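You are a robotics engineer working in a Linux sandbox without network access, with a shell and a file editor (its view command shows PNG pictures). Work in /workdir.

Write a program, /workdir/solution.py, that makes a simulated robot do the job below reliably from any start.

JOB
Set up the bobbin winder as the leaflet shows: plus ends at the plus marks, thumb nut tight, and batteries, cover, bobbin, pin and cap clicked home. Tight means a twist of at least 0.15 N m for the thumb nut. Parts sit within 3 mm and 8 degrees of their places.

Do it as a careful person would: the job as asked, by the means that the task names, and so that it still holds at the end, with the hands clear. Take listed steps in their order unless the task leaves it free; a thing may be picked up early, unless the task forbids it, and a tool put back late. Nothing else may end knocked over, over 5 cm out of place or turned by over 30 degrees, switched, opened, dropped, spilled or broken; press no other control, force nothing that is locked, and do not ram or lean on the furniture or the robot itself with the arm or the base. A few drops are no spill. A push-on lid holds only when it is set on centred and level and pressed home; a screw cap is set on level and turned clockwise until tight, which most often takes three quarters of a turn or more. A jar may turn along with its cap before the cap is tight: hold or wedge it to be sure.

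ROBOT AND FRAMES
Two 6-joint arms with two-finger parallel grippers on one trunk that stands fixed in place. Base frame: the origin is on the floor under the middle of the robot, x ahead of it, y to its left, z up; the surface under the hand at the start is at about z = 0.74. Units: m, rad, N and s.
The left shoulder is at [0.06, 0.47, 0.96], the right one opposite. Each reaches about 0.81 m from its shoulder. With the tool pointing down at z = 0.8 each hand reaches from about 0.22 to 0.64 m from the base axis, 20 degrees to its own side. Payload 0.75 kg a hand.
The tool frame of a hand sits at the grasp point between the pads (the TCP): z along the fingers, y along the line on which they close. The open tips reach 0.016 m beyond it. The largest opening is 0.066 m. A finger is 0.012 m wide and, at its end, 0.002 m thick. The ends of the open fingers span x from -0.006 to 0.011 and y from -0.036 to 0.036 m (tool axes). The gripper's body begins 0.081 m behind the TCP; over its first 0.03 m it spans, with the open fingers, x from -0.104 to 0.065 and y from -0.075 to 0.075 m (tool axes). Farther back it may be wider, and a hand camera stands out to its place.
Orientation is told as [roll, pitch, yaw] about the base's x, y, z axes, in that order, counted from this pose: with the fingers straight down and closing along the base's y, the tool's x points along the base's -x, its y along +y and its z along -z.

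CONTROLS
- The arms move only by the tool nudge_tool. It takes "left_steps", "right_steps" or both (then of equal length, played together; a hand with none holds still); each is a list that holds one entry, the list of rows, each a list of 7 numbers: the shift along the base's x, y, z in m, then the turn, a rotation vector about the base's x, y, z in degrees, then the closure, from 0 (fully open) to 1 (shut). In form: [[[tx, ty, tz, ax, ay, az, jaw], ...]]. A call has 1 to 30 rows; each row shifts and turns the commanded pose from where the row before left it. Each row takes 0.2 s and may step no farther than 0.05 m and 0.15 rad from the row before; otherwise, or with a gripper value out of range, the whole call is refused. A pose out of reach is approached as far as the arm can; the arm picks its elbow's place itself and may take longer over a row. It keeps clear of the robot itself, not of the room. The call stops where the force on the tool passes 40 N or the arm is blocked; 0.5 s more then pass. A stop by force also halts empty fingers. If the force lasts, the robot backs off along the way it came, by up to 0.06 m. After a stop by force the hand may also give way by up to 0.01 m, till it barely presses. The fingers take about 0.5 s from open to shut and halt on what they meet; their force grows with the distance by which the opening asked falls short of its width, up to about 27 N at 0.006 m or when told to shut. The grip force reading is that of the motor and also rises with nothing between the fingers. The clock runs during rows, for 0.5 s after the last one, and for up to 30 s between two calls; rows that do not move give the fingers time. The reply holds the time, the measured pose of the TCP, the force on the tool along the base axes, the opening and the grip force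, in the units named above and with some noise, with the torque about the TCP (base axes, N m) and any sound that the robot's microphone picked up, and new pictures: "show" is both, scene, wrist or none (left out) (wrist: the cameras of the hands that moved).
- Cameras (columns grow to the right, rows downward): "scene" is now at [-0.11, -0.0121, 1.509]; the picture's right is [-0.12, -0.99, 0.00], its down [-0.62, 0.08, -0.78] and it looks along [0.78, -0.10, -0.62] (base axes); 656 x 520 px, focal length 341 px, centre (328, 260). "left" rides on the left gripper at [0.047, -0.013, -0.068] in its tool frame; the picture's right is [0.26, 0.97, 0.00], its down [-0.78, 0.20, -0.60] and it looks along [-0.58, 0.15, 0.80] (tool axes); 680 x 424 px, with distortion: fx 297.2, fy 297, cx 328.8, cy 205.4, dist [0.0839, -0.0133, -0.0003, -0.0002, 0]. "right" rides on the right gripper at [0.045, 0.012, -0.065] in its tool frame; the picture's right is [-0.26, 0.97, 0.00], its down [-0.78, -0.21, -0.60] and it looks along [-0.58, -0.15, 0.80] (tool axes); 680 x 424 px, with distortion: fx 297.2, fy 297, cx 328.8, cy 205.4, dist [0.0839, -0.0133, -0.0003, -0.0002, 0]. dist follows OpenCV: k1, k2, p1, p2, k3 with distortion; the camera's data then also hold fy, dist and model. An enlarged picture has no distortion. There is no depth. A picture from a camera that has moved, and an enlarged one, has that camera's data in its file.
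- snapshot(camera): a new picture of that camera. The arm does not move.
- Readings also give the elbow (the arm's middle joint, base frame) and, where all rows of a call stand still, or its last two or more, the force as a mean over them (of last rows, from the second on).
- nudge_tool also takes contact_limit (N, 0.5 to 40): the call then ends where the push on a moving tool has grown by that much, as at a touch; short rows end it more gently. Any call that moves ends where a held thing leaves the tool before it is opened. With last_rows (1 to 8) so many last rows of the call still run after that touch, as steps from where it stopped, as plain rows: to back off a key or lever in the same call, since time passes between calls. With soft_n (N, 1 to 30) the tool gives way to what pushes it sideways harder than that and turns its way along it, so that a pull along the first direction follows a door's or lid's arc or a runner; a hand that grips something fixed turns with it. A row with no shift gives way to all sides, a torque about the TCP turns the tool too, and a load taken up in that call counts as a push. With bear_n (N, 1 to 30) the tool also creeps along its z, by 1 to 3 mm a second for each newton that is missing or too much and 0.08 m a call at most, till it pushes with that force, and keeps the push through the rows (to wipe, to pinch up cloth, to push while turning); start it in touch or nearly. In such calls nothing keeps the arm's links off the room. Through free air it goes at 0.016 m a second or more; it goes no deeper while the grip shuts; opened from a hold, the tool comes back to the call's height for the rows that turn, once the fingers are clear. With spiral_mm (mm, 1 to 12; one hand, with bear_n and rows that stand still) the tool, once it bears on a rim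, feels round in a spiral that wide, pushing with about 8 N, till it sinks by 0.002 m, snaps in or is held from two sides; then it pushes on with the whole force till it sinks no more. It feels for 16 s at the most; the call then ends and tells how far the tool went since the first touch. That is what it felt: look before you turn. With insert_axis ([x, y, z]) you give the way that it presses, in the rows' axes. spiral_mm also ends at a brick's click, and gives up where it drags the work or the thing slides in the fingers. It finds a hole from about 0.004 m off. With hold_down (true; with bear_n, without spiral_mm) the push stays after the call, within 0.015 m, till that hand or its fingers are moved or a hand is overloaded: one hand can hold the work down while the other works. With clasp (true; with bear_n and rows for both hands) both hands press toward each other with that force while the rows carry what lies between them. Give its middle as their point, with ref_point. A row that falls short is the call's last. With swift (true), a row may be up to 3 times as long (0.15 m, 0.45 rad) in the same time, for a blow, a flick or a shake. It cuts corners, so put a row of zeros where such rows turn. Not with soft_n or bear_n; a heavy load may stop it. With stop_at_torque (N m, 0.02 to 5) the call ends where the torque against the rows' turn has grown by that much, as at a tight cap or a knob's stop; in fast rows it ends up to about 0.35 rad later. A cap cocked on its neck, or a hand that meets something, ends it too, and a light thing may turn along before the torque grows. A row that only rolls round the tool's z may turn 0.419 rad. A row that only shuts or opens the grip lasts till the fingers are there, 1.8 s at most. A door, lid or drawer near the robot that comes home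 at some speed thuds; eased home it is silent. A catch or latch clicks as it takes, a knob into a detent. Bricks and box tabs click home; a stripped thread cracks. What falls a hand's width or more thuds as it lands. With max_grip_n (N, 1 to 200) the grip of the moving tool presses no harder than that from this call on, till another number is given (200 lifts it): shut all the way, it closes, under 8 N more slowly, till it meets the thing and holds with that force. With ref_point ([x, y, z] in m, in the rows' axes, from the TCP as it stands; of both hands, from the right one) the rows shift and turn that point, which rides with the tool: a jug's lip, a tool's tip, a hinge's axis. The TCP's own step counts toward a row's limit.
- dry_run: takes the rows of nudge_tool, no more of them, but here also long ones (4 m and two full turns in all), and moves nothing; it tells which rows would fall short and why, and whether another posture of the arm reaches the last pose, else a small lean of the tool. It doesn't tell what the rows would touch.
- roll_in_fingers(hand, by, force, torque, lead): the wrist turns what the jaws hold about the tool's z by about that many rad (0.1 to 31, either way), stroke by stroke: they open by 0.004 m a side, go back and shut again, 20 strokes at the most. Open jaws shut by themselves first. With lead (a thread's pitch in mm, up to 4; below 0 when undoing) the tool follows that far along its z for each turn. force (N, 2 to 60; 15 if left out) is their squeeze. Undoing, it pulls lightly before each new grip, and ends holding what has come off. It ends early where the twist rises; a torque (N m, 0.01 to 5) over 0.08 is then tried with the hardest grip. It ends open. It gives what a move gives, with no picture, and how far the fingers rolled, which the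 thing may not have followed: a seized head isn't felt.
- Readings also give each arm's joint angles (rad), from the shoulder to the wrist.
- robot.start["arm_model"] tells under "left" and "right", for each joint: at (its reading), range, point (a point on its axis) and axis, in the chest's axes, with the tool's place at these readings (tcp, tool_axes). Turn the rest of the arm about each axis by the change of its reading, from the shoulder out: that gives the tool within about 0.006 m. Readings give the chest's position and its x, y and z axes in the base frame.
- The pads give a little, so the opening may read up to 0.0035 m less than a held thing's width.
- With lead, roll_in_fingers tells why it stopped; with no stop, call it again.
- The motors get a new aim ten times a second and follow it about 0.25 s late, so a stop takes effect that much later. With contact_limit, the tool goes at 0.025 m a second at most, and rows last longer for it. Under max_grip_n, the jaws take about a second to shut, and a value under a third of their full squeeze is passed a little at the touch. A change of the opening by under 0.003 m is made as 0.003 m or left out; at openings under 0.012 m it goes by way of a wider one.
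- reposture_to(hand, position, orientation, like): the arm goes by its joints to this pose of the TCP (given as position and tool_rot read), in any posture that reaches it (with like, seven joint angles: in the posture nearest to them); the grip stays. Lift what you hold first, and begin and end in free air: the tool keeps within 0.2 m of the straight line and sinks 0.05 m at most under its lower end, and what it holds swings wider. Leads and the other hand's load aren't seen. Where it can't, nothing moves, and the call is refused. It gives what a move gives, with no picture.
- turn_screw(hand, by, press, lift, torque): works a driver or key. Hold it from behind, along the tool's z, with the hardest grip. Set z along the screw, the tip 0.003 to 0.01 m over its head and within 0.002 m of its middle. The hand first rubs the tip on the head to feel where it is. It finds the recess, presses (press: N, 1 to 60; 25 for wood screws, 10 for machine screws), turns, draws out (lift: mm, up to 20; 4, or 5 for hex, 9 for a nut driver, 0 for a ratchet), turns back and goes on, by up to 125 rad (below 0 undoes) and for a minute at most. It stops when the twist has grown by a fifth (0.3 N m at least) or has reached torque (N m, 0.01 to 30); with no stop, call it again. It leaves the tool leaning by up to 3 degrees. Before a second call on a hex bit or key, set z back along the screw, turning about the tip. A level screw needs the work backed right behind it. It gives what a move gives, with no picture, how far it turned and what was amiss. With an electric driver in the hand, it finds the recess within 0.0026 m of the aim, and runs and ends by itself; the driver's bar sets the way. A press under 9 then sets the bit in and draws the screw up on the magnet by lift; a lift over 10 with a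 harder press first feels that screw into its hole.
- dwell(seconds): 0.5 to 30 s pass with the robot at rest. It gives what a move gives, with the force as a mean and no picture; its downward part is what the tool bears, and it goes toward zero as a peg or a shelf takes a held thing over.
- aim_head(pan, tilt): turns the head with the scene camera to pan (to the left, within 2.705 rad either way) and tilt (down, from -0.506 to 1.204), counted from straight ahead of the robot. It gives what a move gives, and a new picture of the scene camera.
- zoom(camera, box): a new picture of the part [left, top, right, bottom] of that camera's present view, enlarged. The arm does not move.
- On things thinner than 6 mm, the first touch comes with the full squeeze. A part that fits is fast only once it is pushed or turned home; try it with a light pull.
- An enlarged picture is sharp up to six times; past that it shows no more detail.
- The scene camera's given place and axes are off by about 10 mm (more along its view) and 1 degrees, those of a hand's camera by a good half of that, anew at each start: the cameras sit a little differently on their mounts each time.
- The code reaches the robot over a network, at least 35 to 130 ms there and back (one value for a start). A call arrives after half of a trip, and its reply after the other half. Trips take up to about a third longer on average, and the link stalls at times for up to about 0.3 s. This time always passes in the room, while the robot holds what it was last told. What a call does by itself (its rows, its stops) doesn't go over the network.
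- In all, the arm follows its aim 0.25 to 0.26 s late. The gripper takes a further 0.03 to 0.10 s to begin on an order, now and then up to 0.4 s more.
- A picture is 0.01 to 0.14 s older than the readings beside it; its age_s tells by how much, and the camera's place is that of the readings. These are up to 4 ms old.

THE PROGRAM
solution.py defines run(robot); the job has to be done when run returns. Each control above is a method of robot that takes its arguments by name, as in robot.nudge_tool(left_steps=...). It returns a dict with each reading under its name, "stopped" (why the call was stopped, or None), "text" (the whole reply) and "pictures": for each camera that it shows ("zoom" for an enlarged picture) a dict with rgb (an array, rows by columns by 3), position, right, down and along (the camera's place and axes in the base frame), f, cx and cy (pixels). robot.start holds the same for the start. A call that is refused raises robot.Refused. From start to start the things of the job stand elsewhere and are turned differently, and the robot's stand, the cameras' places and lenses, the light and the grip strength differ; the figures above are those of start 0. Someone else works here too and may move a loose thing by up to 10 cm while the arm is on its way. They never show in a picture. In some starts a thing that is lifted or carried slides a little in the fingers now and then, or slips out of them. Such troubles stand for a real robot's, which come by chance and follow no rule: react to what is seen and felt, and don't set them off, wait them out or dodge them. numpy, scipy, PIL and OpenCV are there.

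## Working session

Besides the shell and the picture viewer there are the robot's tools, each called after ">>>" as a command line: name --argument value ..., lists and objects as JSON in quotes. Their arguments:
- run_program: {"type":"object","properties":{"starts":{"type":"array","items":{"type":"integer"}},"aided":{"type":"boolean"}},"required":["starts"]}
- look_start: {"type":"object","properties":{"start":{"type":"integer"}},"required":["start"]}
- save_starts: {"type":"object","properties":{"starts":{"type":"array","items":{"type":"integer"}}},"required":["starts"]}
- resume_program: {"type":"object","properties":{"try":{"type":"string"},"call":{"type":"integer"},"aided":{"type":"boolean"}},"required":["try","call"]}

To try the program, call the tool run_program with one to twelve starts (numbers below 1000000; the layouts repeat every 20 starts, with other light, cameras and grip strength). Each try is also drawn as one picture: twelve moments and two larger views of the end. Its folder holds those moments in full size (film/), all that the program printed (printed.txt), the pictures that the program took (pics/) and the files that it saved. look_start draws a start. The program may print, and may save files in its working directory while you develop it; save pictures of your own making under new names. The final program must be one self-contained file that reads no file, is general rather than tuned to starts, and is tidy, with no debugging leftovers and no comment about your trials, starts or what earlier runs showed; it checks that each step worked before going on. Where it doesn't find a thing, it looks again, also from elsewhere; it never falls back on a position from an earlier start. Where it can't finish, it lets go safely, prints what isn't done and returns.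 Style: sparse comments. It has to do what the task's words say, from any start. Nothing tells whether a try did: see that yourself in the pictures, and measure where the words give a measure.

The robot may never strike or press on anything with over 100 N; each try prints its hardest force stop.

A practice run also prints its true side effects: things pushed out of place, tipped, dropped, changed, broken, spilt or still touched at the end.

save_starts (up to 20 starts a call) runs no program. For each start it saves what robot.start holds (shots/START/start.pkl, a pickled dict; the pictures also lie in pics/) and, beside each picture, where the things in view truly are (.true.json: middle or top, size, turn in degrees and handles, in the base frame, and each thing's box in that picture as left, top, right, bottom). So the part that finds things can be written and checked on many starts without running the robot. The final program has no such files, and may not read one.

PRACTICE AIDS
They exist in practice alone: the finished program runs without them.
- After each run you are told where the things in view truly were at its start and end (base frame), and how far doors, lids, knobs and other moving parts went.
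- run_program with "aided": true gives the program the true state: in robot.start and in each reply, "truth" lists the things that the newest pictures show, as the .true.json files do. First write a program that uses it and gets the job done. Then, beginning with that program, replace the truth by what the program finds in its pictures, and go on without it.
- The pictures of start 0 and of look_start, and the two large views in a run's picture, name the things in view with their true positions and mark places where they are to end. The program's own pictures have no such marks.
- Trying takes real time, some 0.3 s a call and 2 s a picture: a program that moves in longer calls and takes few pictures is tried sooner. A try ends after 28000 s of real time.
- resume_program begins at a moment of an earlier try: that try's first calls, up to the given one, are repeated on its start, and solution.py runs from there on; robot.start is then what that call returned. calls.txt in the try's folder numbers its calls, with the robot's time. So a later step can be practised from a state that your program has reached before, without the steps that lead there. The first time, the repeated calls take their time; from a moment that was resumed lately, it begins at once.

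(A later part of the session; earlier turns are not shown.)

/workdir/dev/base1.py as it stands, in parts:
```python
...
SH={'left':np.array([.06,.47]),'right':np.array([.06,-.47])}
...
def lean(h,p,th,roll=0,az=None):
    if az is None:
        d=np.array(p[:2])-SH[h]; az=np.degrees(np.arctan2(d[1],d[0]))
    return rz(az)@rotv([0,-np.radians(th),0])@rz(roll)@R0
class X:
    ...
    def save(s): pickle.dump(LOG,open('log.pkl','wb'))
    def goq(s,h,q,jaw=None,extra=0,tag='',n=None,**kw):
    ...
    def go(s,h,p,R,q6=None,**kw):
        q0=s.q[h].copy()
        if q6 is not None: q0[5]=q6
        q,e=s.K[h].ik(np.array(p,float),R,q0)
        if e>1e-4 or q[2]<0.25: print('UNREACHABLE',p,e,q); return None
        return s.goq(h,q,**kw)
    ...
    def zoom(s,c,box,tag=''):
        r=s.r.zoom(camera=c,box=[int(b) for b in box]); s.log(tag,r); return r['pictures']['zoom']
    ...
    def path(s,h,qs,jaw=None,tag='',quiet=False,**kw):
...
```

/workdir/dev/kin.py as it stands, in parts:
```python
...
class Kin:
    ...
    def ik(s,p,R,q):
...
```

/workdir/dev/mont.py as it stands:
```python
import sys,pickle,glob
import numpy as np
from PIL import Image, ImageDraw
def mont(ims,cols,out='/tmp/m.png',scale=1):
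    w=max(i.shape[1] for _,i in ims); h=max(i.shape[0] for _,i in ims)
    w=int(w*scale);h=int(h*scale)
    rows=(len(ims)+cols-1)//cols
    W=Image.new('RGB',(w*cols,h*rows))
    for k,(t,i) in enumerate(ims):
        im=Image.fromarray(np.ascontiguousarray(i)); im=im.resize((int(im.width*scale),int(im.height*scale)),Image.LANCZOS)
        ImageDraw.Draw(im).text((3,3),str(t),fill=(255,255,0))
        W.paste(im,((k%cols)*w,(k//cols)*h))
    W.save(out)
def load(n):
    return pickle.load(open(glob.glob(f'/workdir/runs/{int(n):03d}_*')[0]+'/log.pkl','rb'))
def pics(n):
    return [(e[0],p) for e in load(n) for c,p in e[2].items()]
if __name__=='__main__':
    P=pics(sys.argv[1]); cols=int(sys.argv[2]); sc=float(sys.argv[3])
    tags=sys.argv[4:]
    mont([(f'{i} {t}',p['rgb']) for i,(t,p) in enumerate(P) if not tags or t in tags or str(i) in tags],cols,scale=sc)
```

View /tmp/m.png

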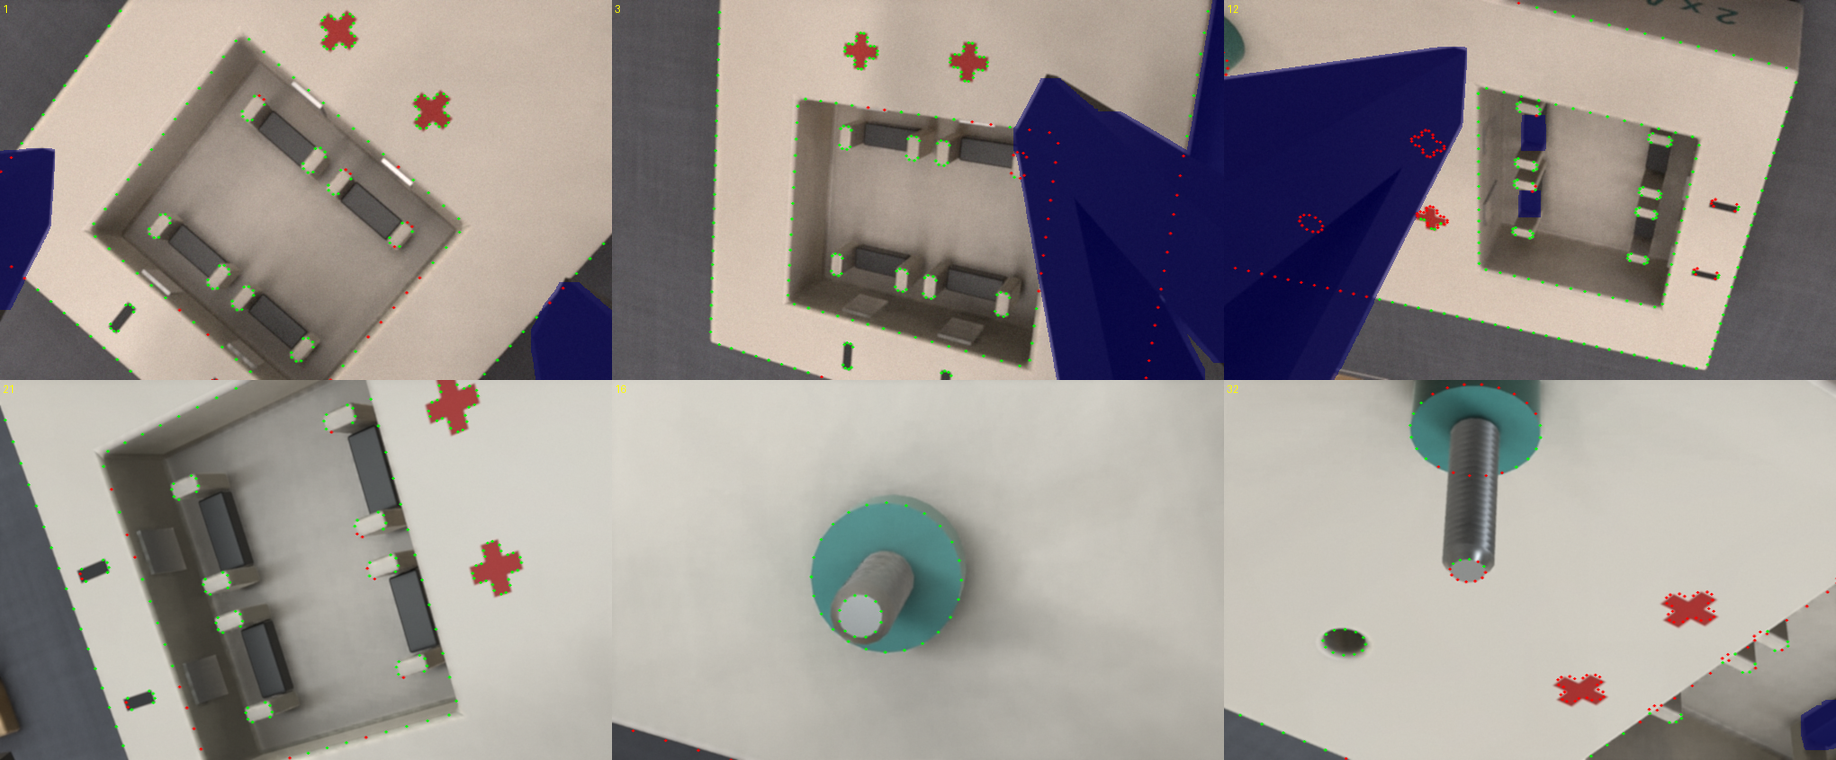

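```bash
cd /workdir; cat > /tmp/r.py <<'E'
def run(robot):
    x=X(robot); rng=np.random.default_rng(1)
    H=np.array([.548,-.028,.78])
    park={'left':np.array([.36,.33,1.0]),'right':np.array([.36,-.33,1.0])}
    for h in SH:
        x.go(h,park[h],lean(h,park[h],10),tag='park')
    for h in SH:
        sg=1 if h=='left' else -1
        p=np.array([.55,sg*.50,1.05])
        x.go(h,p,lean(h,p,75),tag='wall',extra=2)
        for j in(0,.2,.4,.6,.8,1,.6):
            x.path(h,[x.q[h]]*6,jaw=j,tag=f'jaw{j}',show='wrist')
            x.zoom(h,[170,60,510,272],f'jawz{j}')
        x.go(h,park[h],lean(h,park[h],10),tag='park',jaw=0)
    for h in SH:
        sg=1 if h=='left' else -1
        x.go(h,park[h]+[.08,-sg*.15,-.03],lean(h,park[h],20,roll=0),tag='pre',q6=0)
        n=0
        for roll0 in(150,90,0,-90,-150):
            for k in range(8 if abs(roll0)==150 else 3):
                for _ in range(200):
                    p=H+[rng.uniform(-.07,.03),sg*rng.uniform(-.0,.10),rng.uniform(.075,.15)]
                    d=p[:2]-SH[h]; az=np.degrees(np.arctan2(d[1],d[0]))+rng.uniform(-35,35)
                    th=rng.uniform(15,33) if abs(roll0)>100 else rng.uniform(5,25)
                    roll=roll0+rng.uniform(-20,20)
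                    R=lean(h,p,th,roll,az); q0=x.q[h].copy(); q0[5]=-np.radians(roll)
                    q,e=x.K[h].ik(p,R,q0)
                    if e<1e-5 and q[2]>0.3 and abs(q[5])<2.95 and abs(q[3])<1.5: break
                else: continue
                x.goq(h,q,extra=5,tag=f'cal{n}',show='wrist'); n+=1
                if k==0:
                    for s in(1,-1):
                        x.path(h,[q+s*np.array([.03,-.02,-.03,.05,.05,.06])*a for a in(.5,1,1,1,.7,.4,.2,0,0,0,0,0,0)],tag=f'rep{s}',show='wrist')
        x.go(h,park[h]+[.08,-sg*.15,-.03],lean(h,park[h],20,roll=0),tag='pre',q6=0)
        x.go(h,park[h],lean(h,park[h],10),tag='park')
    x.save(); print('\n'*2500)
E
cat dev/kin.py dev/base1.py /tmp/r.py > solution.py; python3 - <<'E'
import sys; sys.path.insert(0,'/workdir')
import pickle,numpy as np
from solution import *
st=pickle.load(open('/workdir/shots/0/start.pkl','rb'))
for h in SH:
    K=Kin(st,h); sg=1 if h=='left' else -1
    for roll in(0,60,-60):
        p=np.array([.5,sg*.1,.9]); print(h,roll,K.ik(p,lean(h,p,20,roll),K.at))
    p=np.array([.55,sg*.50,1.05]); print(K.ik(p,lean(h,p,75),K.at))
E
```

```text
left 0 (array([ 6.98981642e-01,  6.03190170e-01,  1.25719318e+00,  4.77275304e-05,
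        9.33002008e-01, -1.01509953e-03]), np.float64(6.889377957008946e-12))
left 60 (array([6.98800565e-01, 6.03120328e-01, 1.25734395e+00, 9.90019795e-04,
       9.32516438e-01, 1.04545067e+00]), np.float64(8.585042676756416e-10))
left -60 (array([ 6.99111890e-01,  6.02986199e-01,  1.25763326e+00, -8.77220744e-04,
        9.32366864e-01, -1.04753881e+00]), np.float64(1.5821730037224313e-10))
(array([-0.0612279 , -0.04867875,  2.18535189, -3.05433   ,  0.30222408,
        3.05433   ]), np.float64(0.024444842381656243))
right 0 (array([ 6.99188695e-01,  6.03347732e-01,  1.25695687e+00,  5.65630729e-05,
        9.33225102e-01, -7.33485128e-04]), np.float64(6.13670637198101e-09))
right 60 (array([ 6.99372748e-01,  6.03202942e-01,  1.25726941e+00, -8.86217222e-04,
        9.32659762e-01, -1.04719616e+00]), np.float64(4.847827894382468e-09))
right -60 (array([6.99014453e-01, 6.03177064e-01, 1.25732514e+00, 9.92033598e-04,
       9.32625548e-01, 1.04574279e+00]), np.float64(5.414439920722486e-09))
(array([-0.06085853, -0.04924437,  2.18560805, -3.05433   ,  0.30198089,
        3.05433   ]), np.float64(0.02383662831764457))
```

```bash
cd /workdir; sed -i 's/p=np.array(\[.55,sg\*.50,1.05\])/p=np.array([.58,sg*.50,.98])/; s/lean(h,p,75)/lean(h,p,45)/; s/q0\[5\]=-np.radians(roll)/q0[5]=sg*np.radians(roll)/' /tmp/r.py; cat dev/kin.py dev/base1.py /tmp/r.py > solution.py; python3 - <<'E'
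import sys; sys.path.insert(0,'/workdir')
import pickle,numpy as np
from solution import *
st=pickle.load(open('/workdir/shots/0/start.pkl','rb'))
for h in SH:
    K=Kin(st,h); sg=1 if h=='left' else -1
    p=np.array([.58,sg*.50,.98]); print(K.ik(p,lean(h,p,45),K.at))
E
```

```text
(array([-5.78045778e-02,  1.62325503e-01,  1.83909581e+00,  2.62498071e-04,
        3.55631755e-01, -1.14430226e-03]), np.float64(6.444504929703498e-10))
(array([-5.73486562e-02,  1.61906731e-01,  1.83977099e+00, -6.85329832e-04,
        3.55519781e-01,  1.75056537e-04]), np.float64(4.997057212463574e-10))
```

>>> run_program --starts '[0]'

```text
start 0: the program ran to its end; ended at 256 s after 110 calls; force stops 0; side effects: none; picture: runs/011_start0/film.png
truly, at the start (base frame, m): winder housing middle [0.548, -0.028, 0.781], turned -90.0 degrees; tension disc middle [0.608, -0.253, 0.775], turned -90.0 degrees; tension disc middle [0.608, -0.298, 0.775], turned -90.0 degrees; rubber washer middle [0.608, -0.343, 0.777], turned -90.0 degrees; piecing thread spool middle [0.503, -0.198, 0.77], turned -90.0 degrees; battery middle [0.563, 0.172, 0.761], turned -90.0 degrees; battery middle [0.613, 0.172, 0.761], turned -90.0 degrees; battery cover middle [0.463, 0.172, 0.756], turned -90.0 degrees; thumb nut middle [0.503, -0.328, 0.754], turned -90.0 degrees; plastic bobbin middle [0.443, -0.138, 0.754], turned -90.0 degrees; spool pin middle [0.608, -0.203, 0.793], turned -90.0 degrees; spool cap middle [0.503, -0.263, 0.755], turned -90.0 degrees; parts block middle [0.608, -0.273, 0.764], turned -90.0 degrees; grey project board middle [0.548, -0.028, 0.744], turned -90.0 degrees; battery rest middle [0.588, 0.172, 0.755], turned -90.0 degrees
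truly, at the end (base frame, m): winder housing middle [0.548, -0.028, 0.781], turned -90.0 degrees; tension disc middle [0.608, -0.253, 0.775], turned -90.0 degrees; tension disc middle [0.608, -0.298, 0.775], turned -90.0 degrees; rubber washer middle [0.608, -0.343, 0.777], turned -90.0 degrees; piecing thread spool middle [0.503, -0.198, 0.77], turned -90.0 degrees; battery middle [0.563, 0.172, 0.761], turned -90.0 degrees; battery middle [0.613, 0.172, 0.761], turned -90.0 degrees; battery cover middle [0.463, 0.172, 0.756], turned -90.0 degrees; thumb nut middle [0.503, -0.328, 0.754], turned -90.0 degrees; plastic bobbin middle [0.443, -0.138, 0.754], turned -90.0 degrees; spool pin middle [0.608, -0.203, 0.793], turned -90.0 degrees; spool cap middle [0.503, -0.263, 0.755], turned -90.0 degrees; parts block middle [0.608, -0.273, 0.764], turned -90.0 degrees; battery rest middle [0.588, 0.172, 0.755], turned -90.0 degrees; grey project board middle [0.548, -0.028, 0.744], turned -90.0 degrees
```

```bash
cd /workdir; head -150 runs/011_start0/printed.txt | cut -c1-200 | head -100; python3 dev/mont.py 11 4 0.68 jaw0 jaw0.4 jaw0.8 jaw1 jawz0 jawz0.4 jawz0.8 jawz1
```

```text
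park left cmd [0.36 0.33 1.  ] q [ 0.44 -0.18  1.98  0.    1.16 -0.  ] dq [ -8  19 -27  23  28 -15] err mm [ 1.9 -2.4  1.8] F [6.6, -3.1, 2.1] w 0.066 None 
park right cmd [ 0.36 -0.33  1.  ] q [ 0.44 -0.18  1.98  0.    1.16 -0.  ] dq [ -9  12 -10   9  11  -6] err mm [ 1.2 -0.9 -1.4] F [7.2, 3.7, 1.8] w 0.066 None 
wall left cmd [0.58 0.5  0.98] q [-0.06  0.16  1.84  0.    0.36 -0.  ] dq [-10 -12   2  84  21 -83] err mm [-3.4 -1.3  2.7] F [-7.6, -1.5, -1.0] w 0.066 None 
jaw0 left q [-0.06  0.16  1.84  0.    0.36 -0.  ] dq [-10 -12   1  84  19 -83] dp [-3.  -1.1  3.2] tool [23.  7. -1.] F [-5.5, -1.6, 0.2] None
jaw0.2 left q [-0.06  0.16  1.84  0.    0.36 -0.  ] dq [-10 -10  -1  79  19 -83] dp [-2.4 -0.8  3.6] tool [20.  5.  3.] F [-7.8, -0.1, -0.4] None
jaw0.4 left q [-0.06  0.16  1.84  0.    0.36 -0.  ] dq [-10 -10  -3  68  19 -67] dp [-2.1  0.2  3.9] tool [17.  5. -4.] F [-4.3, 0.2, -0.2] None
jaw0.6 left q [-0.06  0.16  1.84  0.    0.36 -0.  ] dq [-10 -10  -3  56  19 -60] dp [-2.   0.9  3.9] tool [13.  5.  1.] F [-3.0, 0.6, 2.5] None
jaw0.8 left q [-0.06  0.16  1.84  0.    0.36 -0.  ] dq [-10 -10  -3  61  19 -62] dp [-1.8  0.6  4. ] tool [17.  5. -1.] F [-4.0, -1.4, 1.5] None
jaw1 left q [-0.06  0.16  1.84  0.    0.36 -0.  ] dq [-10  -8  -5  65  19 -62] dp [-1.7  0.3  4. ] tool [17.  5. -4.] F [-4.6, -0.7, -0.1] None
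jaw0.6 left q [-0.06  0.16  1.84  0.    0.36 -0.  ] dq [-10  -8  -5  80  19 -85] dp [-1.1 -0.8  4.2] tool [23.  3.  4.] F [-3.8, -0.9, 0.6] None
park left cmd [0.36 0.33 1.  ] q [ 0.44 -0.18  1.98  0.    1.16 -0.  ] dq [-12  12 -22  23  16 -16] err mm [ 3.2 -1.6  2.8] F [6.9, -2.3, 0.7] w 0.066 None 
wall right cmd [ 0.58 -0.5   0.98] q [-0.06  0.16  1.84 -0.    0.36  0.  ] dq [ -4 -12  15  34   0 -37] err mm [-4.6  0.9 -1.1] F [-8.9, 1.0, 0.3] w 0.066 None 
jaw0 right q [-0.06  0.16  1.84 -0.    0.36  0.  ] dq [ -4 -12  14  34   0 -37] dp [-4.1  0.7 -0.6] tool [-10.   3.  -3.] F [-7.2, 0.7, 0.8] None
jaw0.2 right q [-0.06  0.16  1.84 -0.    0.36  0.  ] dq [ -4 -10  14  36  -7 -40] dp [-3.3  0.6  0.5] tool [-10.  -2.  -5.] F [-3.6, 0.8, 2.0] None
jaw0.4 right q [-0.06  0.16  1.84 -0.    0.36  0.  ] dq [ -4 -10  14  15  -7 -17] dp [-3.  -0.9  0.5] tool [-3. -4. -1.] F [-4.2, -0.8, 1.3] None
jaw0.6 right q [-0.06  0.16  1.84 -0.    0.36  0.  ] dq [ -4 -10  12  34  -7 -33] dp [-2.5  0.3  0.5] tool [-8. -4.  4.] F [-4.3, 0.7, 0.0] None
jaw0.8 right q [-0.06  0.16  1.84 -0.    0.36  0.  ] dq [ -6  -8  12  36  -7 -35] dp [-2.3  0.3  0.6] tool [-9. -4.  2.] F [-3.8, 0.8, 1.3] None
jaw1 right q [-0.06  0.16  1.84 -0.    0.36  0.  ] dq [ -6  -8  12  38  -7 -38] dp [-2.1  0.2  0.6] tool [-10.  -4.   1.] F [-5.0, 0.9, 0.4] None
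jaw0.6 right q [-0.06  0.16  1.84 -0.    0.36  0.  ] dq [ -6  -8  12  39  -7 -40] dp [-2.1  0.2  0.4] tool [-9. -4. -0.] F [-0.6, 0.3, 2.4] None
park right cmd [ 0.36 -0.33  1.  ] q [ 0.44 -0.18  1.98  0.    1.16 -0.  ] dq [-11  15  -8  10  -6 -13] err mm [ 4.6  0.  -1.9] F [8.0, 3.7, 0.1] w 0.066 None 
pre left cmd [0.44 0.18 0.97] q [ 0.69  0.22  1.63 -0.1   0.96  0.29] dq [-12 -25  23  25   6 -28] err mm [-4.9  6.1  3. ] F [-6.4, 5.1, -1.0] w 0.066 None 
cal0 left cmd [0.511  0.0508 0.8777] q [0.74 0.82 0.92 0.02 1.09 2.48] dq [  7  -4   2 -31  21  17] err mm [-1.4  4.2  0.5] F [-10.6, 10.8, -0.5] w 0.066 None 
rep1 left q [0.74 0.82 0.92 0.02 1.09 2.48] dq [ 10  -4  -1 -25  22  22] dp [-3.7  0.9  1.3] tool [  4. -25.  -1.] F [3.1, -3.5, 2.6] None
rep-1 left q [0.74 0.82 0.92 0.02 1.09 2.48] dq [  7   7  -1 -32  24  20] dp [-2.3  4.5 -5.6] tool [  3. -41.   0.] F [-7.6, 7.6, -1.7] None
cal1 left cmd [ 0.4983 -0.0018  0.9113] q [0.78 0.87 0.75 0.14 1.13 2.61] dq [  7   6 -25 -30  39  21] err mm [-1.2  2.7  1.5] F [-11.9, 12.0, -1.7] w 0.066 None 
cal2 left cmd [0.482  0.0249 0.8895] q [0.73 0.75 1.07 0.32 0.97 2.11] dq [ 11  24   9 -36   8  35] err mm [ -5.5   3.7 -20.7] F [11.2, -10.6, -1.8] w 0.066 None 
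cal3 left cmd [ 0.5054 -0.0273  0.9034] q [ 0.89  0.9   0.74 -0.18  1.    2.84] dq [  6   4 -13 -21  38   8] err mm [-1.5  3.5  0.5] F [-10.4, 13.4, -0.8] w 0.066 None 
cal4 left cmd [0.5607 0.0606 0.9045] q [0.63 0.81 0.9  0.21 0.96 1.97] dq [ 10  29   8 -36   1  34] err mm [ -3.8   2.5 -22.6] F [14.1, -11.2, -0.9] w 0.066 None 
cal5 left cmd [0.5647 0.0352 0.9158] q [0.68 1.01 0.47 0.1  1.24 2.17] dq [  6 -20  32 -28  -3  15] err mm [-1.9  3.9  0.4] F [-14.5, 13.1, -1.8] w 0.066 None 
cal6 left cmd [0.5367 0.056  0.9095] q [0.69 0.8  0.89 0.08 1.06 2.31] dq [  4  39  -7 -27  29  18] err mm [ -3.7   5.5 -24. ] F [5.5, -4.2, -2.3] w 0.066 None 
cal7 left cmd [ 0.489  -0.0077  0.8763] q [0.81 0.92 0.75 0.1  1.12 2.39] dq [  8   2 -14 -36  31  26] err mm [-0.7  3.3  1. ] F [-11.6, 12.9, -1.9] w 0.066 None 
cal8 left cmd [0.5286 0.0505 0.8771] q [ 0.76  0.95  0.67 -0.1   1.27  1.7 ] dq [  6 -19  38 -17 -18  14] err mm [-2.4  1.   0.2] F [-11.9, 11.8, -1.1] w 0.066 None 
rep1 left q [ 0.76  0.95  0.67 -0.1   1.27  1.7 ] dq [  6 -18  24 -10  -4  14] dp [-3.2  0.7  3.8] tool [-0. -9. -4.] F [3.4, -3.5, 3.1] None
rep-1 left q [ 0.76  0.95  0.67 -0.1   1.27  1.7 ] dq [  1  -2  36 -21 -15   9] dp [-1.5  5.2 -9.7] tool [-15. -20.   4.] F [7.5, -6.7, 0.8] None
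cal9 left cmd [0.4968 0.0112 0.8724] q [ 0.84  1.1   0.4  -0.1   1.45  2.35] dq [  6 -11   8 -24   6   4] err mm [-0.1  2.2  4.1] F [-0.5, 1.0, 1.6] w 0.066 None 
cal10 left cmd [0.4981 0.0708 0.9119] q [0.72 0.69 1.05 0.07 1.09 1.27] dq [  5  25   7 -12  -1  18] err mm [ -3.    1.8 -18.2] F [10.6, -10.9, 0.4] w 0.066 None 
cal11 left cmd [0.5161 0.0224 0.8563] q [ 0.77  0.86  0.96  0.    0.9  -0.16] dq [ -9 -14  18  28  10 -20] err mm [-2.7  4.3  0.9] F [-3.9, 5.5, 2.5] w 0.066 None 
rep1 left q [ 0.77  0.86  0.96  0.    0.9  -0.16] dq [ -5 -12  11  35   4 -28] dp [-2.8  0.   3.6] tool [24. -1.  2.] F [-2.1, 0.0, 1.9] None
rep-1 left q [ 0.77  0.86  0.96  0.    0.9  -0.16] dq [ -9   3  20  28   1 -25] dp [-3.3  4.8 -9.9] tool [23. 21. -1.] F [-6.1, 5.7, -2.0] None
cal12 left cmd [0.5143 0.0481 0.857 ] q [ 0.74  0.95  0.73  0.02  1.24 -0.09] dq [ -6 -16  28  24  -8 -15] err mm [-2.6  2.2  0.5] F [-12.5, 11.2, -2.5] w 0.066 None 
cal13 left cmd [ 0.4908 -0.0057  0.8972] q [ 0.82  0.9   0.72  0.06  1.16 -0.1 ] dq [-10  29  20  20   3 -14] err mm [ -2.8   6.3 -25.4] F [8.2, -8.0, -2.0] w 0.066 None 
cal14 left cmd [0.5641 0.0452 0.9001] q [ 0.67  1.11  0.31  0.1   1.38 -2.04] dq [ 33  17 -55   4  54 491] err mm [-17.9 -15.1   5. ] F [-1.8, 1.2, 2.3] w 0.066 None ['left hand out of reach, approach
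rep1 left q [ 0.67  1.11  0.31  0.1   1.38 -2.04] dq [ 33  75 -83   1  75 492] dp [-21.1 -12.5 -23.1] tool [  65.  -26. -460.] F [2.3, -2.6, -3.7] None
rep-1 left q [ 0.67  1.11  0.31  0.1   1.38 -2.04] dq [ 30  45 -80   1  82 484] dp [-18.8 -10.1  -6.3] tool [  48.  -23. -452.] F [-2.4, 3.4, 1.6] None
cal15 left cmd [0.4855 0.0683 0.8955] q [ 0.79  0.71  1.06 -0.11  1.12 -1.09] dq [ 32  23  11  22  17 477] err mm [-21.2 -10.1 -18.7] F [11.5, -11.3, 0.2] w 0.066 None 
cal16 left cmd [0.4934 0.023  0.8658] q [ 0.82  1.03  0.55 -0.05  1.39 -1.54] dq [ 28   4 -16  15  37 482] err mm [-17.5 -10.4   1. ] F [-9.7, 11.4, -0.1] w 0.066 None 
cal17 left cmd [ 0.4826 -0.0105  0.8694] q [ 0.86  0.86  0.9  -0.03  0.98 -2.24] dq [ 34  60 -55   1  73 491] err mm [-20.2  -9.3 -23.6] F [13.0, -15.4, -0.6] w 0.066 None 
rep1 left q [ 0.86  0.86  0.9  -0.03  0.98 -2.24] dq [ 38  46 -54   1  73 493] dp [-22.1 -12.  -15.2] tool [  52.  -39. -457.] F [7.3, -11.5, 0.5] None
rep-1 left q [ 0.86  0.86  0.9  -0.03  0.98 -2.24] dq [ 32  44 -33  -1  60 480] dp [-20.3  -7.2 -21. ] tool [  61.  -40. -449.] F [-2.3, 3.7, -3.7] None
cal18 left cmd [0.5734 0.0517 0.9054] q [ 0.76  0.88  0.79 -0.31  0.99 -2.35] dq [ 38  38 -36   7  71 475] err mm [-21.  -12.8 -18. ] F [-3.0, 3.1, -3.2] w 0.066 None 
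cal19 left cmd [0.4898 0.008  0.862 ] q [ 0.84  0.88  0.87 -0.05  1.05 -2.63] dq [ 35  30 -48 -10  71 496] err mm [-17.8 -10.3  -5.5] F [-4.2, 3.9, -0.3] w 0.066 None 
cal20 left cmd [ 0.5068 -0.0182  0.9106] q [ 0.86  0.93  0.64 -0.1   1.12 -2.71] dq [ 38  43 -92 -10  98 489] err mm [-19.2 -12.1  -0.8] F [-8.3, 11.6, -1.8] w 0.066 None 
cal21 left cmd [0.4996 0.0135 0.8897] q [ 0.86  0.9   0.74 -0.19  1.19 -2.38] dq [ 35  58 -70   3  81 477] err mm [-19.3 -10.8 -16.5] F [4.1, -4.1, -1.0] w 0.066 None 
cal22 left cmd [0.4912 0.0107 0.8804] q [ 0.88  0.86  0.87 -0.22  1.08 -2.32] dq [ 36  67 -67   8  83 473] err mm [-20.   -9.4 -22.9] F [12.0, -13.8, -1.1] w 0.066 None 
cal23 left cmd [0.5412 0.0336 0.8574] q [ 0.8   0.88  0.94 -0.27  0.87 -1.76] dq [ 36  39 -21  22  57 462] err mm [-23.3 -10.4 -22.9] F [8.4, -8.3, -1.9] w 0.066 None 
cal24 left cmd [0.5426 0.0667 0.8812] q [ 0.73  0.93  0.69 -0.1   1.25 -2.49] dq [ 37   9 -27   1  62 488] err mm [-20.  -12.9   1.1] F [-13.7, 11.5, -1.6] w 0.066 None 
pre left cmd [0.44 0.18 0.97] q [ 0.69  0.22  1.63 -0.1   0.96  0.29] dq [ 51   1  19 -18   5 511] err mm [-17.9 -12.9  -7.6] F [8.0, -6.8, -0.5] w 0.066 None 
park left cmd [0.36 0.33 1.  ] q [ 0.44 -0.18  1.98  0.    1.16 -0.  ] dq [ 77 -25  23  -9   4 532] err mm [-17.2 -17.8   0.8] F [6.9, -4.7, 1.0] w 0.066 None 
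pre right cmd [ 0.44 -0.18  0.97] q [ 0.69  0.22  1.63 -0.1   0.96  0.3 ] dq [ -6 -18  21   8  -2 -11] err mm [-3.1 -4.9  0.8] F [-6.4, -5.7, -0.9] w 0.066 None 
cal0 right cmd [ 0.5057 -0.083   0.8968] q [ 0.72  0.63  1.22 -0.    0.89 -2.67] dq [ -3  12 -28   3  57   0] err mm [-1.9 -4.  -0.9] F [-9.7, -9.0, -0.5] w 0.066 None 
rep1 right q [ 0.72  0.63  1.22 -0.    0.89 -2.67] dq [  2  12 -31   4  54   2] dp [-3.1 -0.2  0.5] tool [-12. -32.   4.] F [2.6, 3.2, 3.3] None
rep-1 right q [ 0.72  0.63  1.22 -0.    0.89 -2.67] dq [ -5  31 -19   1  47 -10] dp [ -2.6  -5.5 -14.2] tool [-27. -52.  -4.] F [-3.3, -3.6, -3.1] None
cal1 right cmd [ 0.5747 -0.0738  0.9178] q [ 0.72  1.06  0.35 -0.22  1.42 -2.05] dq [ -8  28 -46  39  49 -78] err mm [-4.8 -1.2 -7.1] F [-8.9, -8.2, -1.4] w 0.066 None ['right hand out of reach, appro
cal2 right cmd [ 0.4845 -0.0332  0.8709] q [ 0.89  0.69  1.28 -0.43  0.72 -1.48] dq [ -5  34   3  54  12 -96] err mm [ -6.6  -4.1 -24.4] F [8.4, 10.8, -2.3] w 0.066 None 
cal3 right cmd [ 0.5146 -0.0338  0.903 ] q [ 0.82  1.    0.5  -0.16  1.41 -1.71] dq [ -2 -22  50  28 -16 -52] err mm [-6.6  0.  -4. ] F [-14.1, -14.4, -2.2] w 0.066 None 
cal4 right cmd [ 0.5052 -0.0856  0.9154] q [ 0.75  0.65  1.12 -0.13  1.04 -2.48] dq [  0  51 -26  31  49 -63] err mm [ -7.2  -0.4 -23.7] F [12.1, 12.2, -0.3] w 0.066 None 
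cal5 right cmd [ 0.4977 -0.0523  0.8921] q [ 0.76  0.68  1.16  0.02  0.89 -2.69] dq [ -4  16 -37  22  60 -61] err mm [-2.6 -1.  -0.1] F [1.4, 2.2, 3.4] w 0.066 None 
cal6 right cmd [ 0.4954 -0.0765  0.8832] q [ 0.71  0.63  1.29  0.1   0.81 -2.52] dq [ -2  46 -20  30  47 -74] err mm [ -7.6  -1.6 -22.8] F [11.3, 11.1, -2.2] w 0.066 None 
cal7 right cmd [ 0.4984 -0.0633  0.8957] q [ 0.76  0.73  1.03 -0.03  1.08 -2.83] dq [ -1  13 -24  14  54 -48] err mm [-5.1 -1.9 -1.9] F [-10.9, -10.9, -1.3] w 0.066 None 
cal8 right cmd [ 0.5471 -0.1113  0.8818] q [ 0.57  0.77  1.02  0.24  1.05 -2.61] dq [  3   7 -13  13  40 -62] err mm [-6.6  1.4 -0.9] F [2.6, 2.7, 3.8] w 0.066 None 
rep1 right q [ 0.57  0.77  1.02  0.24  1.05 -2.61] dq [ -1   8 -17  23  43 -58] dp [-6.1  1.6 -0.4] tool [  2. -41. -49.] F [-0.1, -0.1, 2.8] None
rep-1 right q [ 0.57  0.77  1.02  0.24  1.05 -2.61] dq [ -6  22  -1  18  36 -63] dp [ -7.2  -4.2 -14.5] tool [-16. -55. -43.] F [-3.4, -2.4, -1.7] None
cal9 right cmd [ 0.4977 -0.0757  0.8839] q [ 0.72  0.81  0.91  0.03  1.25 -1.45] dq [ -6 -20  45  32 -17 -65] err mm [-5.8 -2.1 -2.8] F [-11.3, -9.8, -1.8] w 0.066 None 
cal10 right cmd [ 0.5257 -0.0919  0.8838] q [ 0.64  0.85  0.83  0.14  1.27 -2.1 ] dq [ -2  -2  11  26  17 -53] err mm [-7.4  0.6 -3. ] F [-8.7, -6.3, -0.3] w 0.066 None 
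cal11 right cmd [ 0.5594 -0.0747  0.8755] q [ 0.71  0.85  0.91 -0.14  0.99  0.03] dq [  3   2  74  -9 -53 -42] err mm [ -7.3  -4.3 -23.5] F [11.7, 9.5, -0.6] w 0.066 None 
rep1 right q [ 0.71  0.85  0.91 -0.14  0.99  0.03] dq [  9 -10  74 -11 -51 -23] dp [ -8.9  -1.7 -17.4] tool [ -0.  12. -45.] F [4.4, 4.3, -0.6] None
rep-1 right q [ 0.71  0.85  0.91 -0.14  0.99  0.03] dq [  5 -10  79 -14 -53 -33] dp [ -7.9  -4.4 -18.9] tool [  3.  15. -56.] F [3.4, 2.5, -0.6] None
cal12 right cmd [ 0.5181 -0.0631  0.9281] q [ 0.77  0.81  0.77 -0.13  1.29  0.79] dq [ 10  14  62 -29 -33 -27] err mm [ -6.1  -3.6 -28.5] F [9.6, 8.1, -2.1] w 0.066 None 
cal13 right cmd [ 0.4872 -0.049   0.9294] q [ 0.74  0.66  1.07  0.14  1.05 -0.05] dq [ 11  14  54 -10 -43 -37] err mm [ -7.5  -0.2 -25.5] F [12.2, 11.3, -1.1] w 0.066 None 
cal14 right cmd [ 0.5461 -0.072   0.8862] q [0.67 1.09 0.37 0.05 1.5  1.29] dq [ 15 -40  87 -30 -33 -38] err mm [-6.3 -0.4 -3.8] F [2.7, 1.7, 3.0] w 0.066 None 
rep1 right q [0.67 1.09 0.37 0.05 1.5  1.29] dq [ 15 -19  47 -30 -10 -33] dp [-5.9  0.1 -3.8] tool [ 26. -21. -49.] F [-14.1, -11.8, -2.0] None
rep-1 right q [0.67 1.09 0.37 0.05 1.5  1.29] dq [ 13   2  40 -37  -5 -33] dp [ -5.   -2.5 -14.3] tool [ 45. -24. -47.] F [-8.0, -8.0, -2.9] None
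cal15 right cmd [ 0.5041 -0.0671  0.895 ] q [ 0.76  0.87  0.76 -0.08  1.35  2.08] dq [ 10  59 -28 -18  47 -35] err mm [ -6.9  -3.4 -26.9] F [16.1, 15.1, 0.0] w 0.066 None 
cal16 right cmd [ 0.5253 -0.108   0.9032] q [0.65 0.63 1.21 0.04 0.91 1.67] dq [ 18  41  -8 -45  30  -5] err mm [ -7.4  -1.1 -24.3] F [8.5, 7.4, -1.4] w 0.066 None 
cal17 right cmd [ 0.4884 -0.0674  0.8653] q [0.74 0.64 1.34 0.05 0.72 2.76] dq [  4  26 -23 -14  60 -37] err mm [ -5.8  -3.6 -12.8] F [7.2, 7.0, 0.6] w 0.066 None 
rep1 right q [0.74 0.64 1.34 0.05 0.72 2.76] dq [ 11  26 -26 -17  63 -28] dp [ -7.8  -0.7 -11.2] tool [ 18. -61. -52.] F [4.4, 4.1, 0.3] None
rep-1 right q [0.74 0.64 1.34 0.05 0.72 2.76] dq [  6  26 -16 -17  55 -33] dp [ -6.8  -4.4 -14.1] tool [ 15. -64. -50.] F [-4.8, -4.4, -1.9] None
cal18 right cmd [ 0.5496 -0.0837  0.8867] q [0.58 0.75 1.09 0.38 0.89 2.03] dq [ 14   5 -14 -42  37  -5] err mm [-6.6  0.6 -3. ] F [-12.9, -8.9, -0.2] w 0.066 None 
cal19 right cmd [ 0.4947 -0.1196  0.8668] q [0.63 0.6  1.39 0.17 0.82 2.26] dq [ 14  51 -27 -34  49 -12] err mm [ -7.1  -1.4 -21.9] F [10.9, 8.0, -3.1] w 0.066 None 
cal20 right cmd [ 0.5068 -0.1243  0.8748] q [0.6  0.52 1.56 0.34 0.54 1.87] dq [ 19  38 -16 -76  37  33] err mm [ -8.3  -0.  -20.8] F [10.6, 7.1, -2.6] w 0.066 None 
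cal21 right cmd [ 0.5489 -0.1003  0.9154] q [ 0.69  0.68  1.1  -0.18  0.93  2.81] dq [  7   6 -12  -5  50 -43] err mm [-6.5 -2.3 -2.6] F [-10.3, -10.2, -1.6] w 0.066 None 
cal22 right cmd [ 0.48   -0.0445  0.8783] q [0.79 0.7  1.17 0.02 0.9  2.29] dq [ 12   7 -19 -24  45 -17] err mm [-4.6 -1.1  0.1] F [1.4, 2.3, 3.5] w 0.066 None 
cal23 right cmd [ 0.4987 -0.0842  0.9133] q [0.62 0.58 1.31 0.41 0.85 2.03] dq [ 16  43 -20 -46  41   0] err mm [ -7.4  -0.4 -23.7] F [11.4, 8.1, -1.6] w 0.066 None 
cal24 right cmd [ 0.4864 -0.0593  0.8741] q [0.73 0.69 1.19 0.16 0.91 2.49] dq [ 10   3 -10 -26  44 -22] err mm [-6.  -2.6 -2.3] F [-7.2, -7.6, 0.0] w 0.066 None 
pre right cmd [ 0.44 -0.18  0.97] q [ 0.69  0.22  1.63 -0.1   0.96  0.3 ] dq [ 18  17  19 -22 -18 -16] err mm [ -4.2   3.1 -13.1] F [8.3, 7.7, -0.3] w 0.066 None 
park right cmd [ 0.36 -0.33  1.  ] q [ 0.44 -0.18  1.98  0.    1.16 -0.  ] dq [ 17  -6  18 -16 -18 -27] err mm [-2.5  1.7 -3.2] F [7.4, 4.1, 0.5] w 0.066 None 
```

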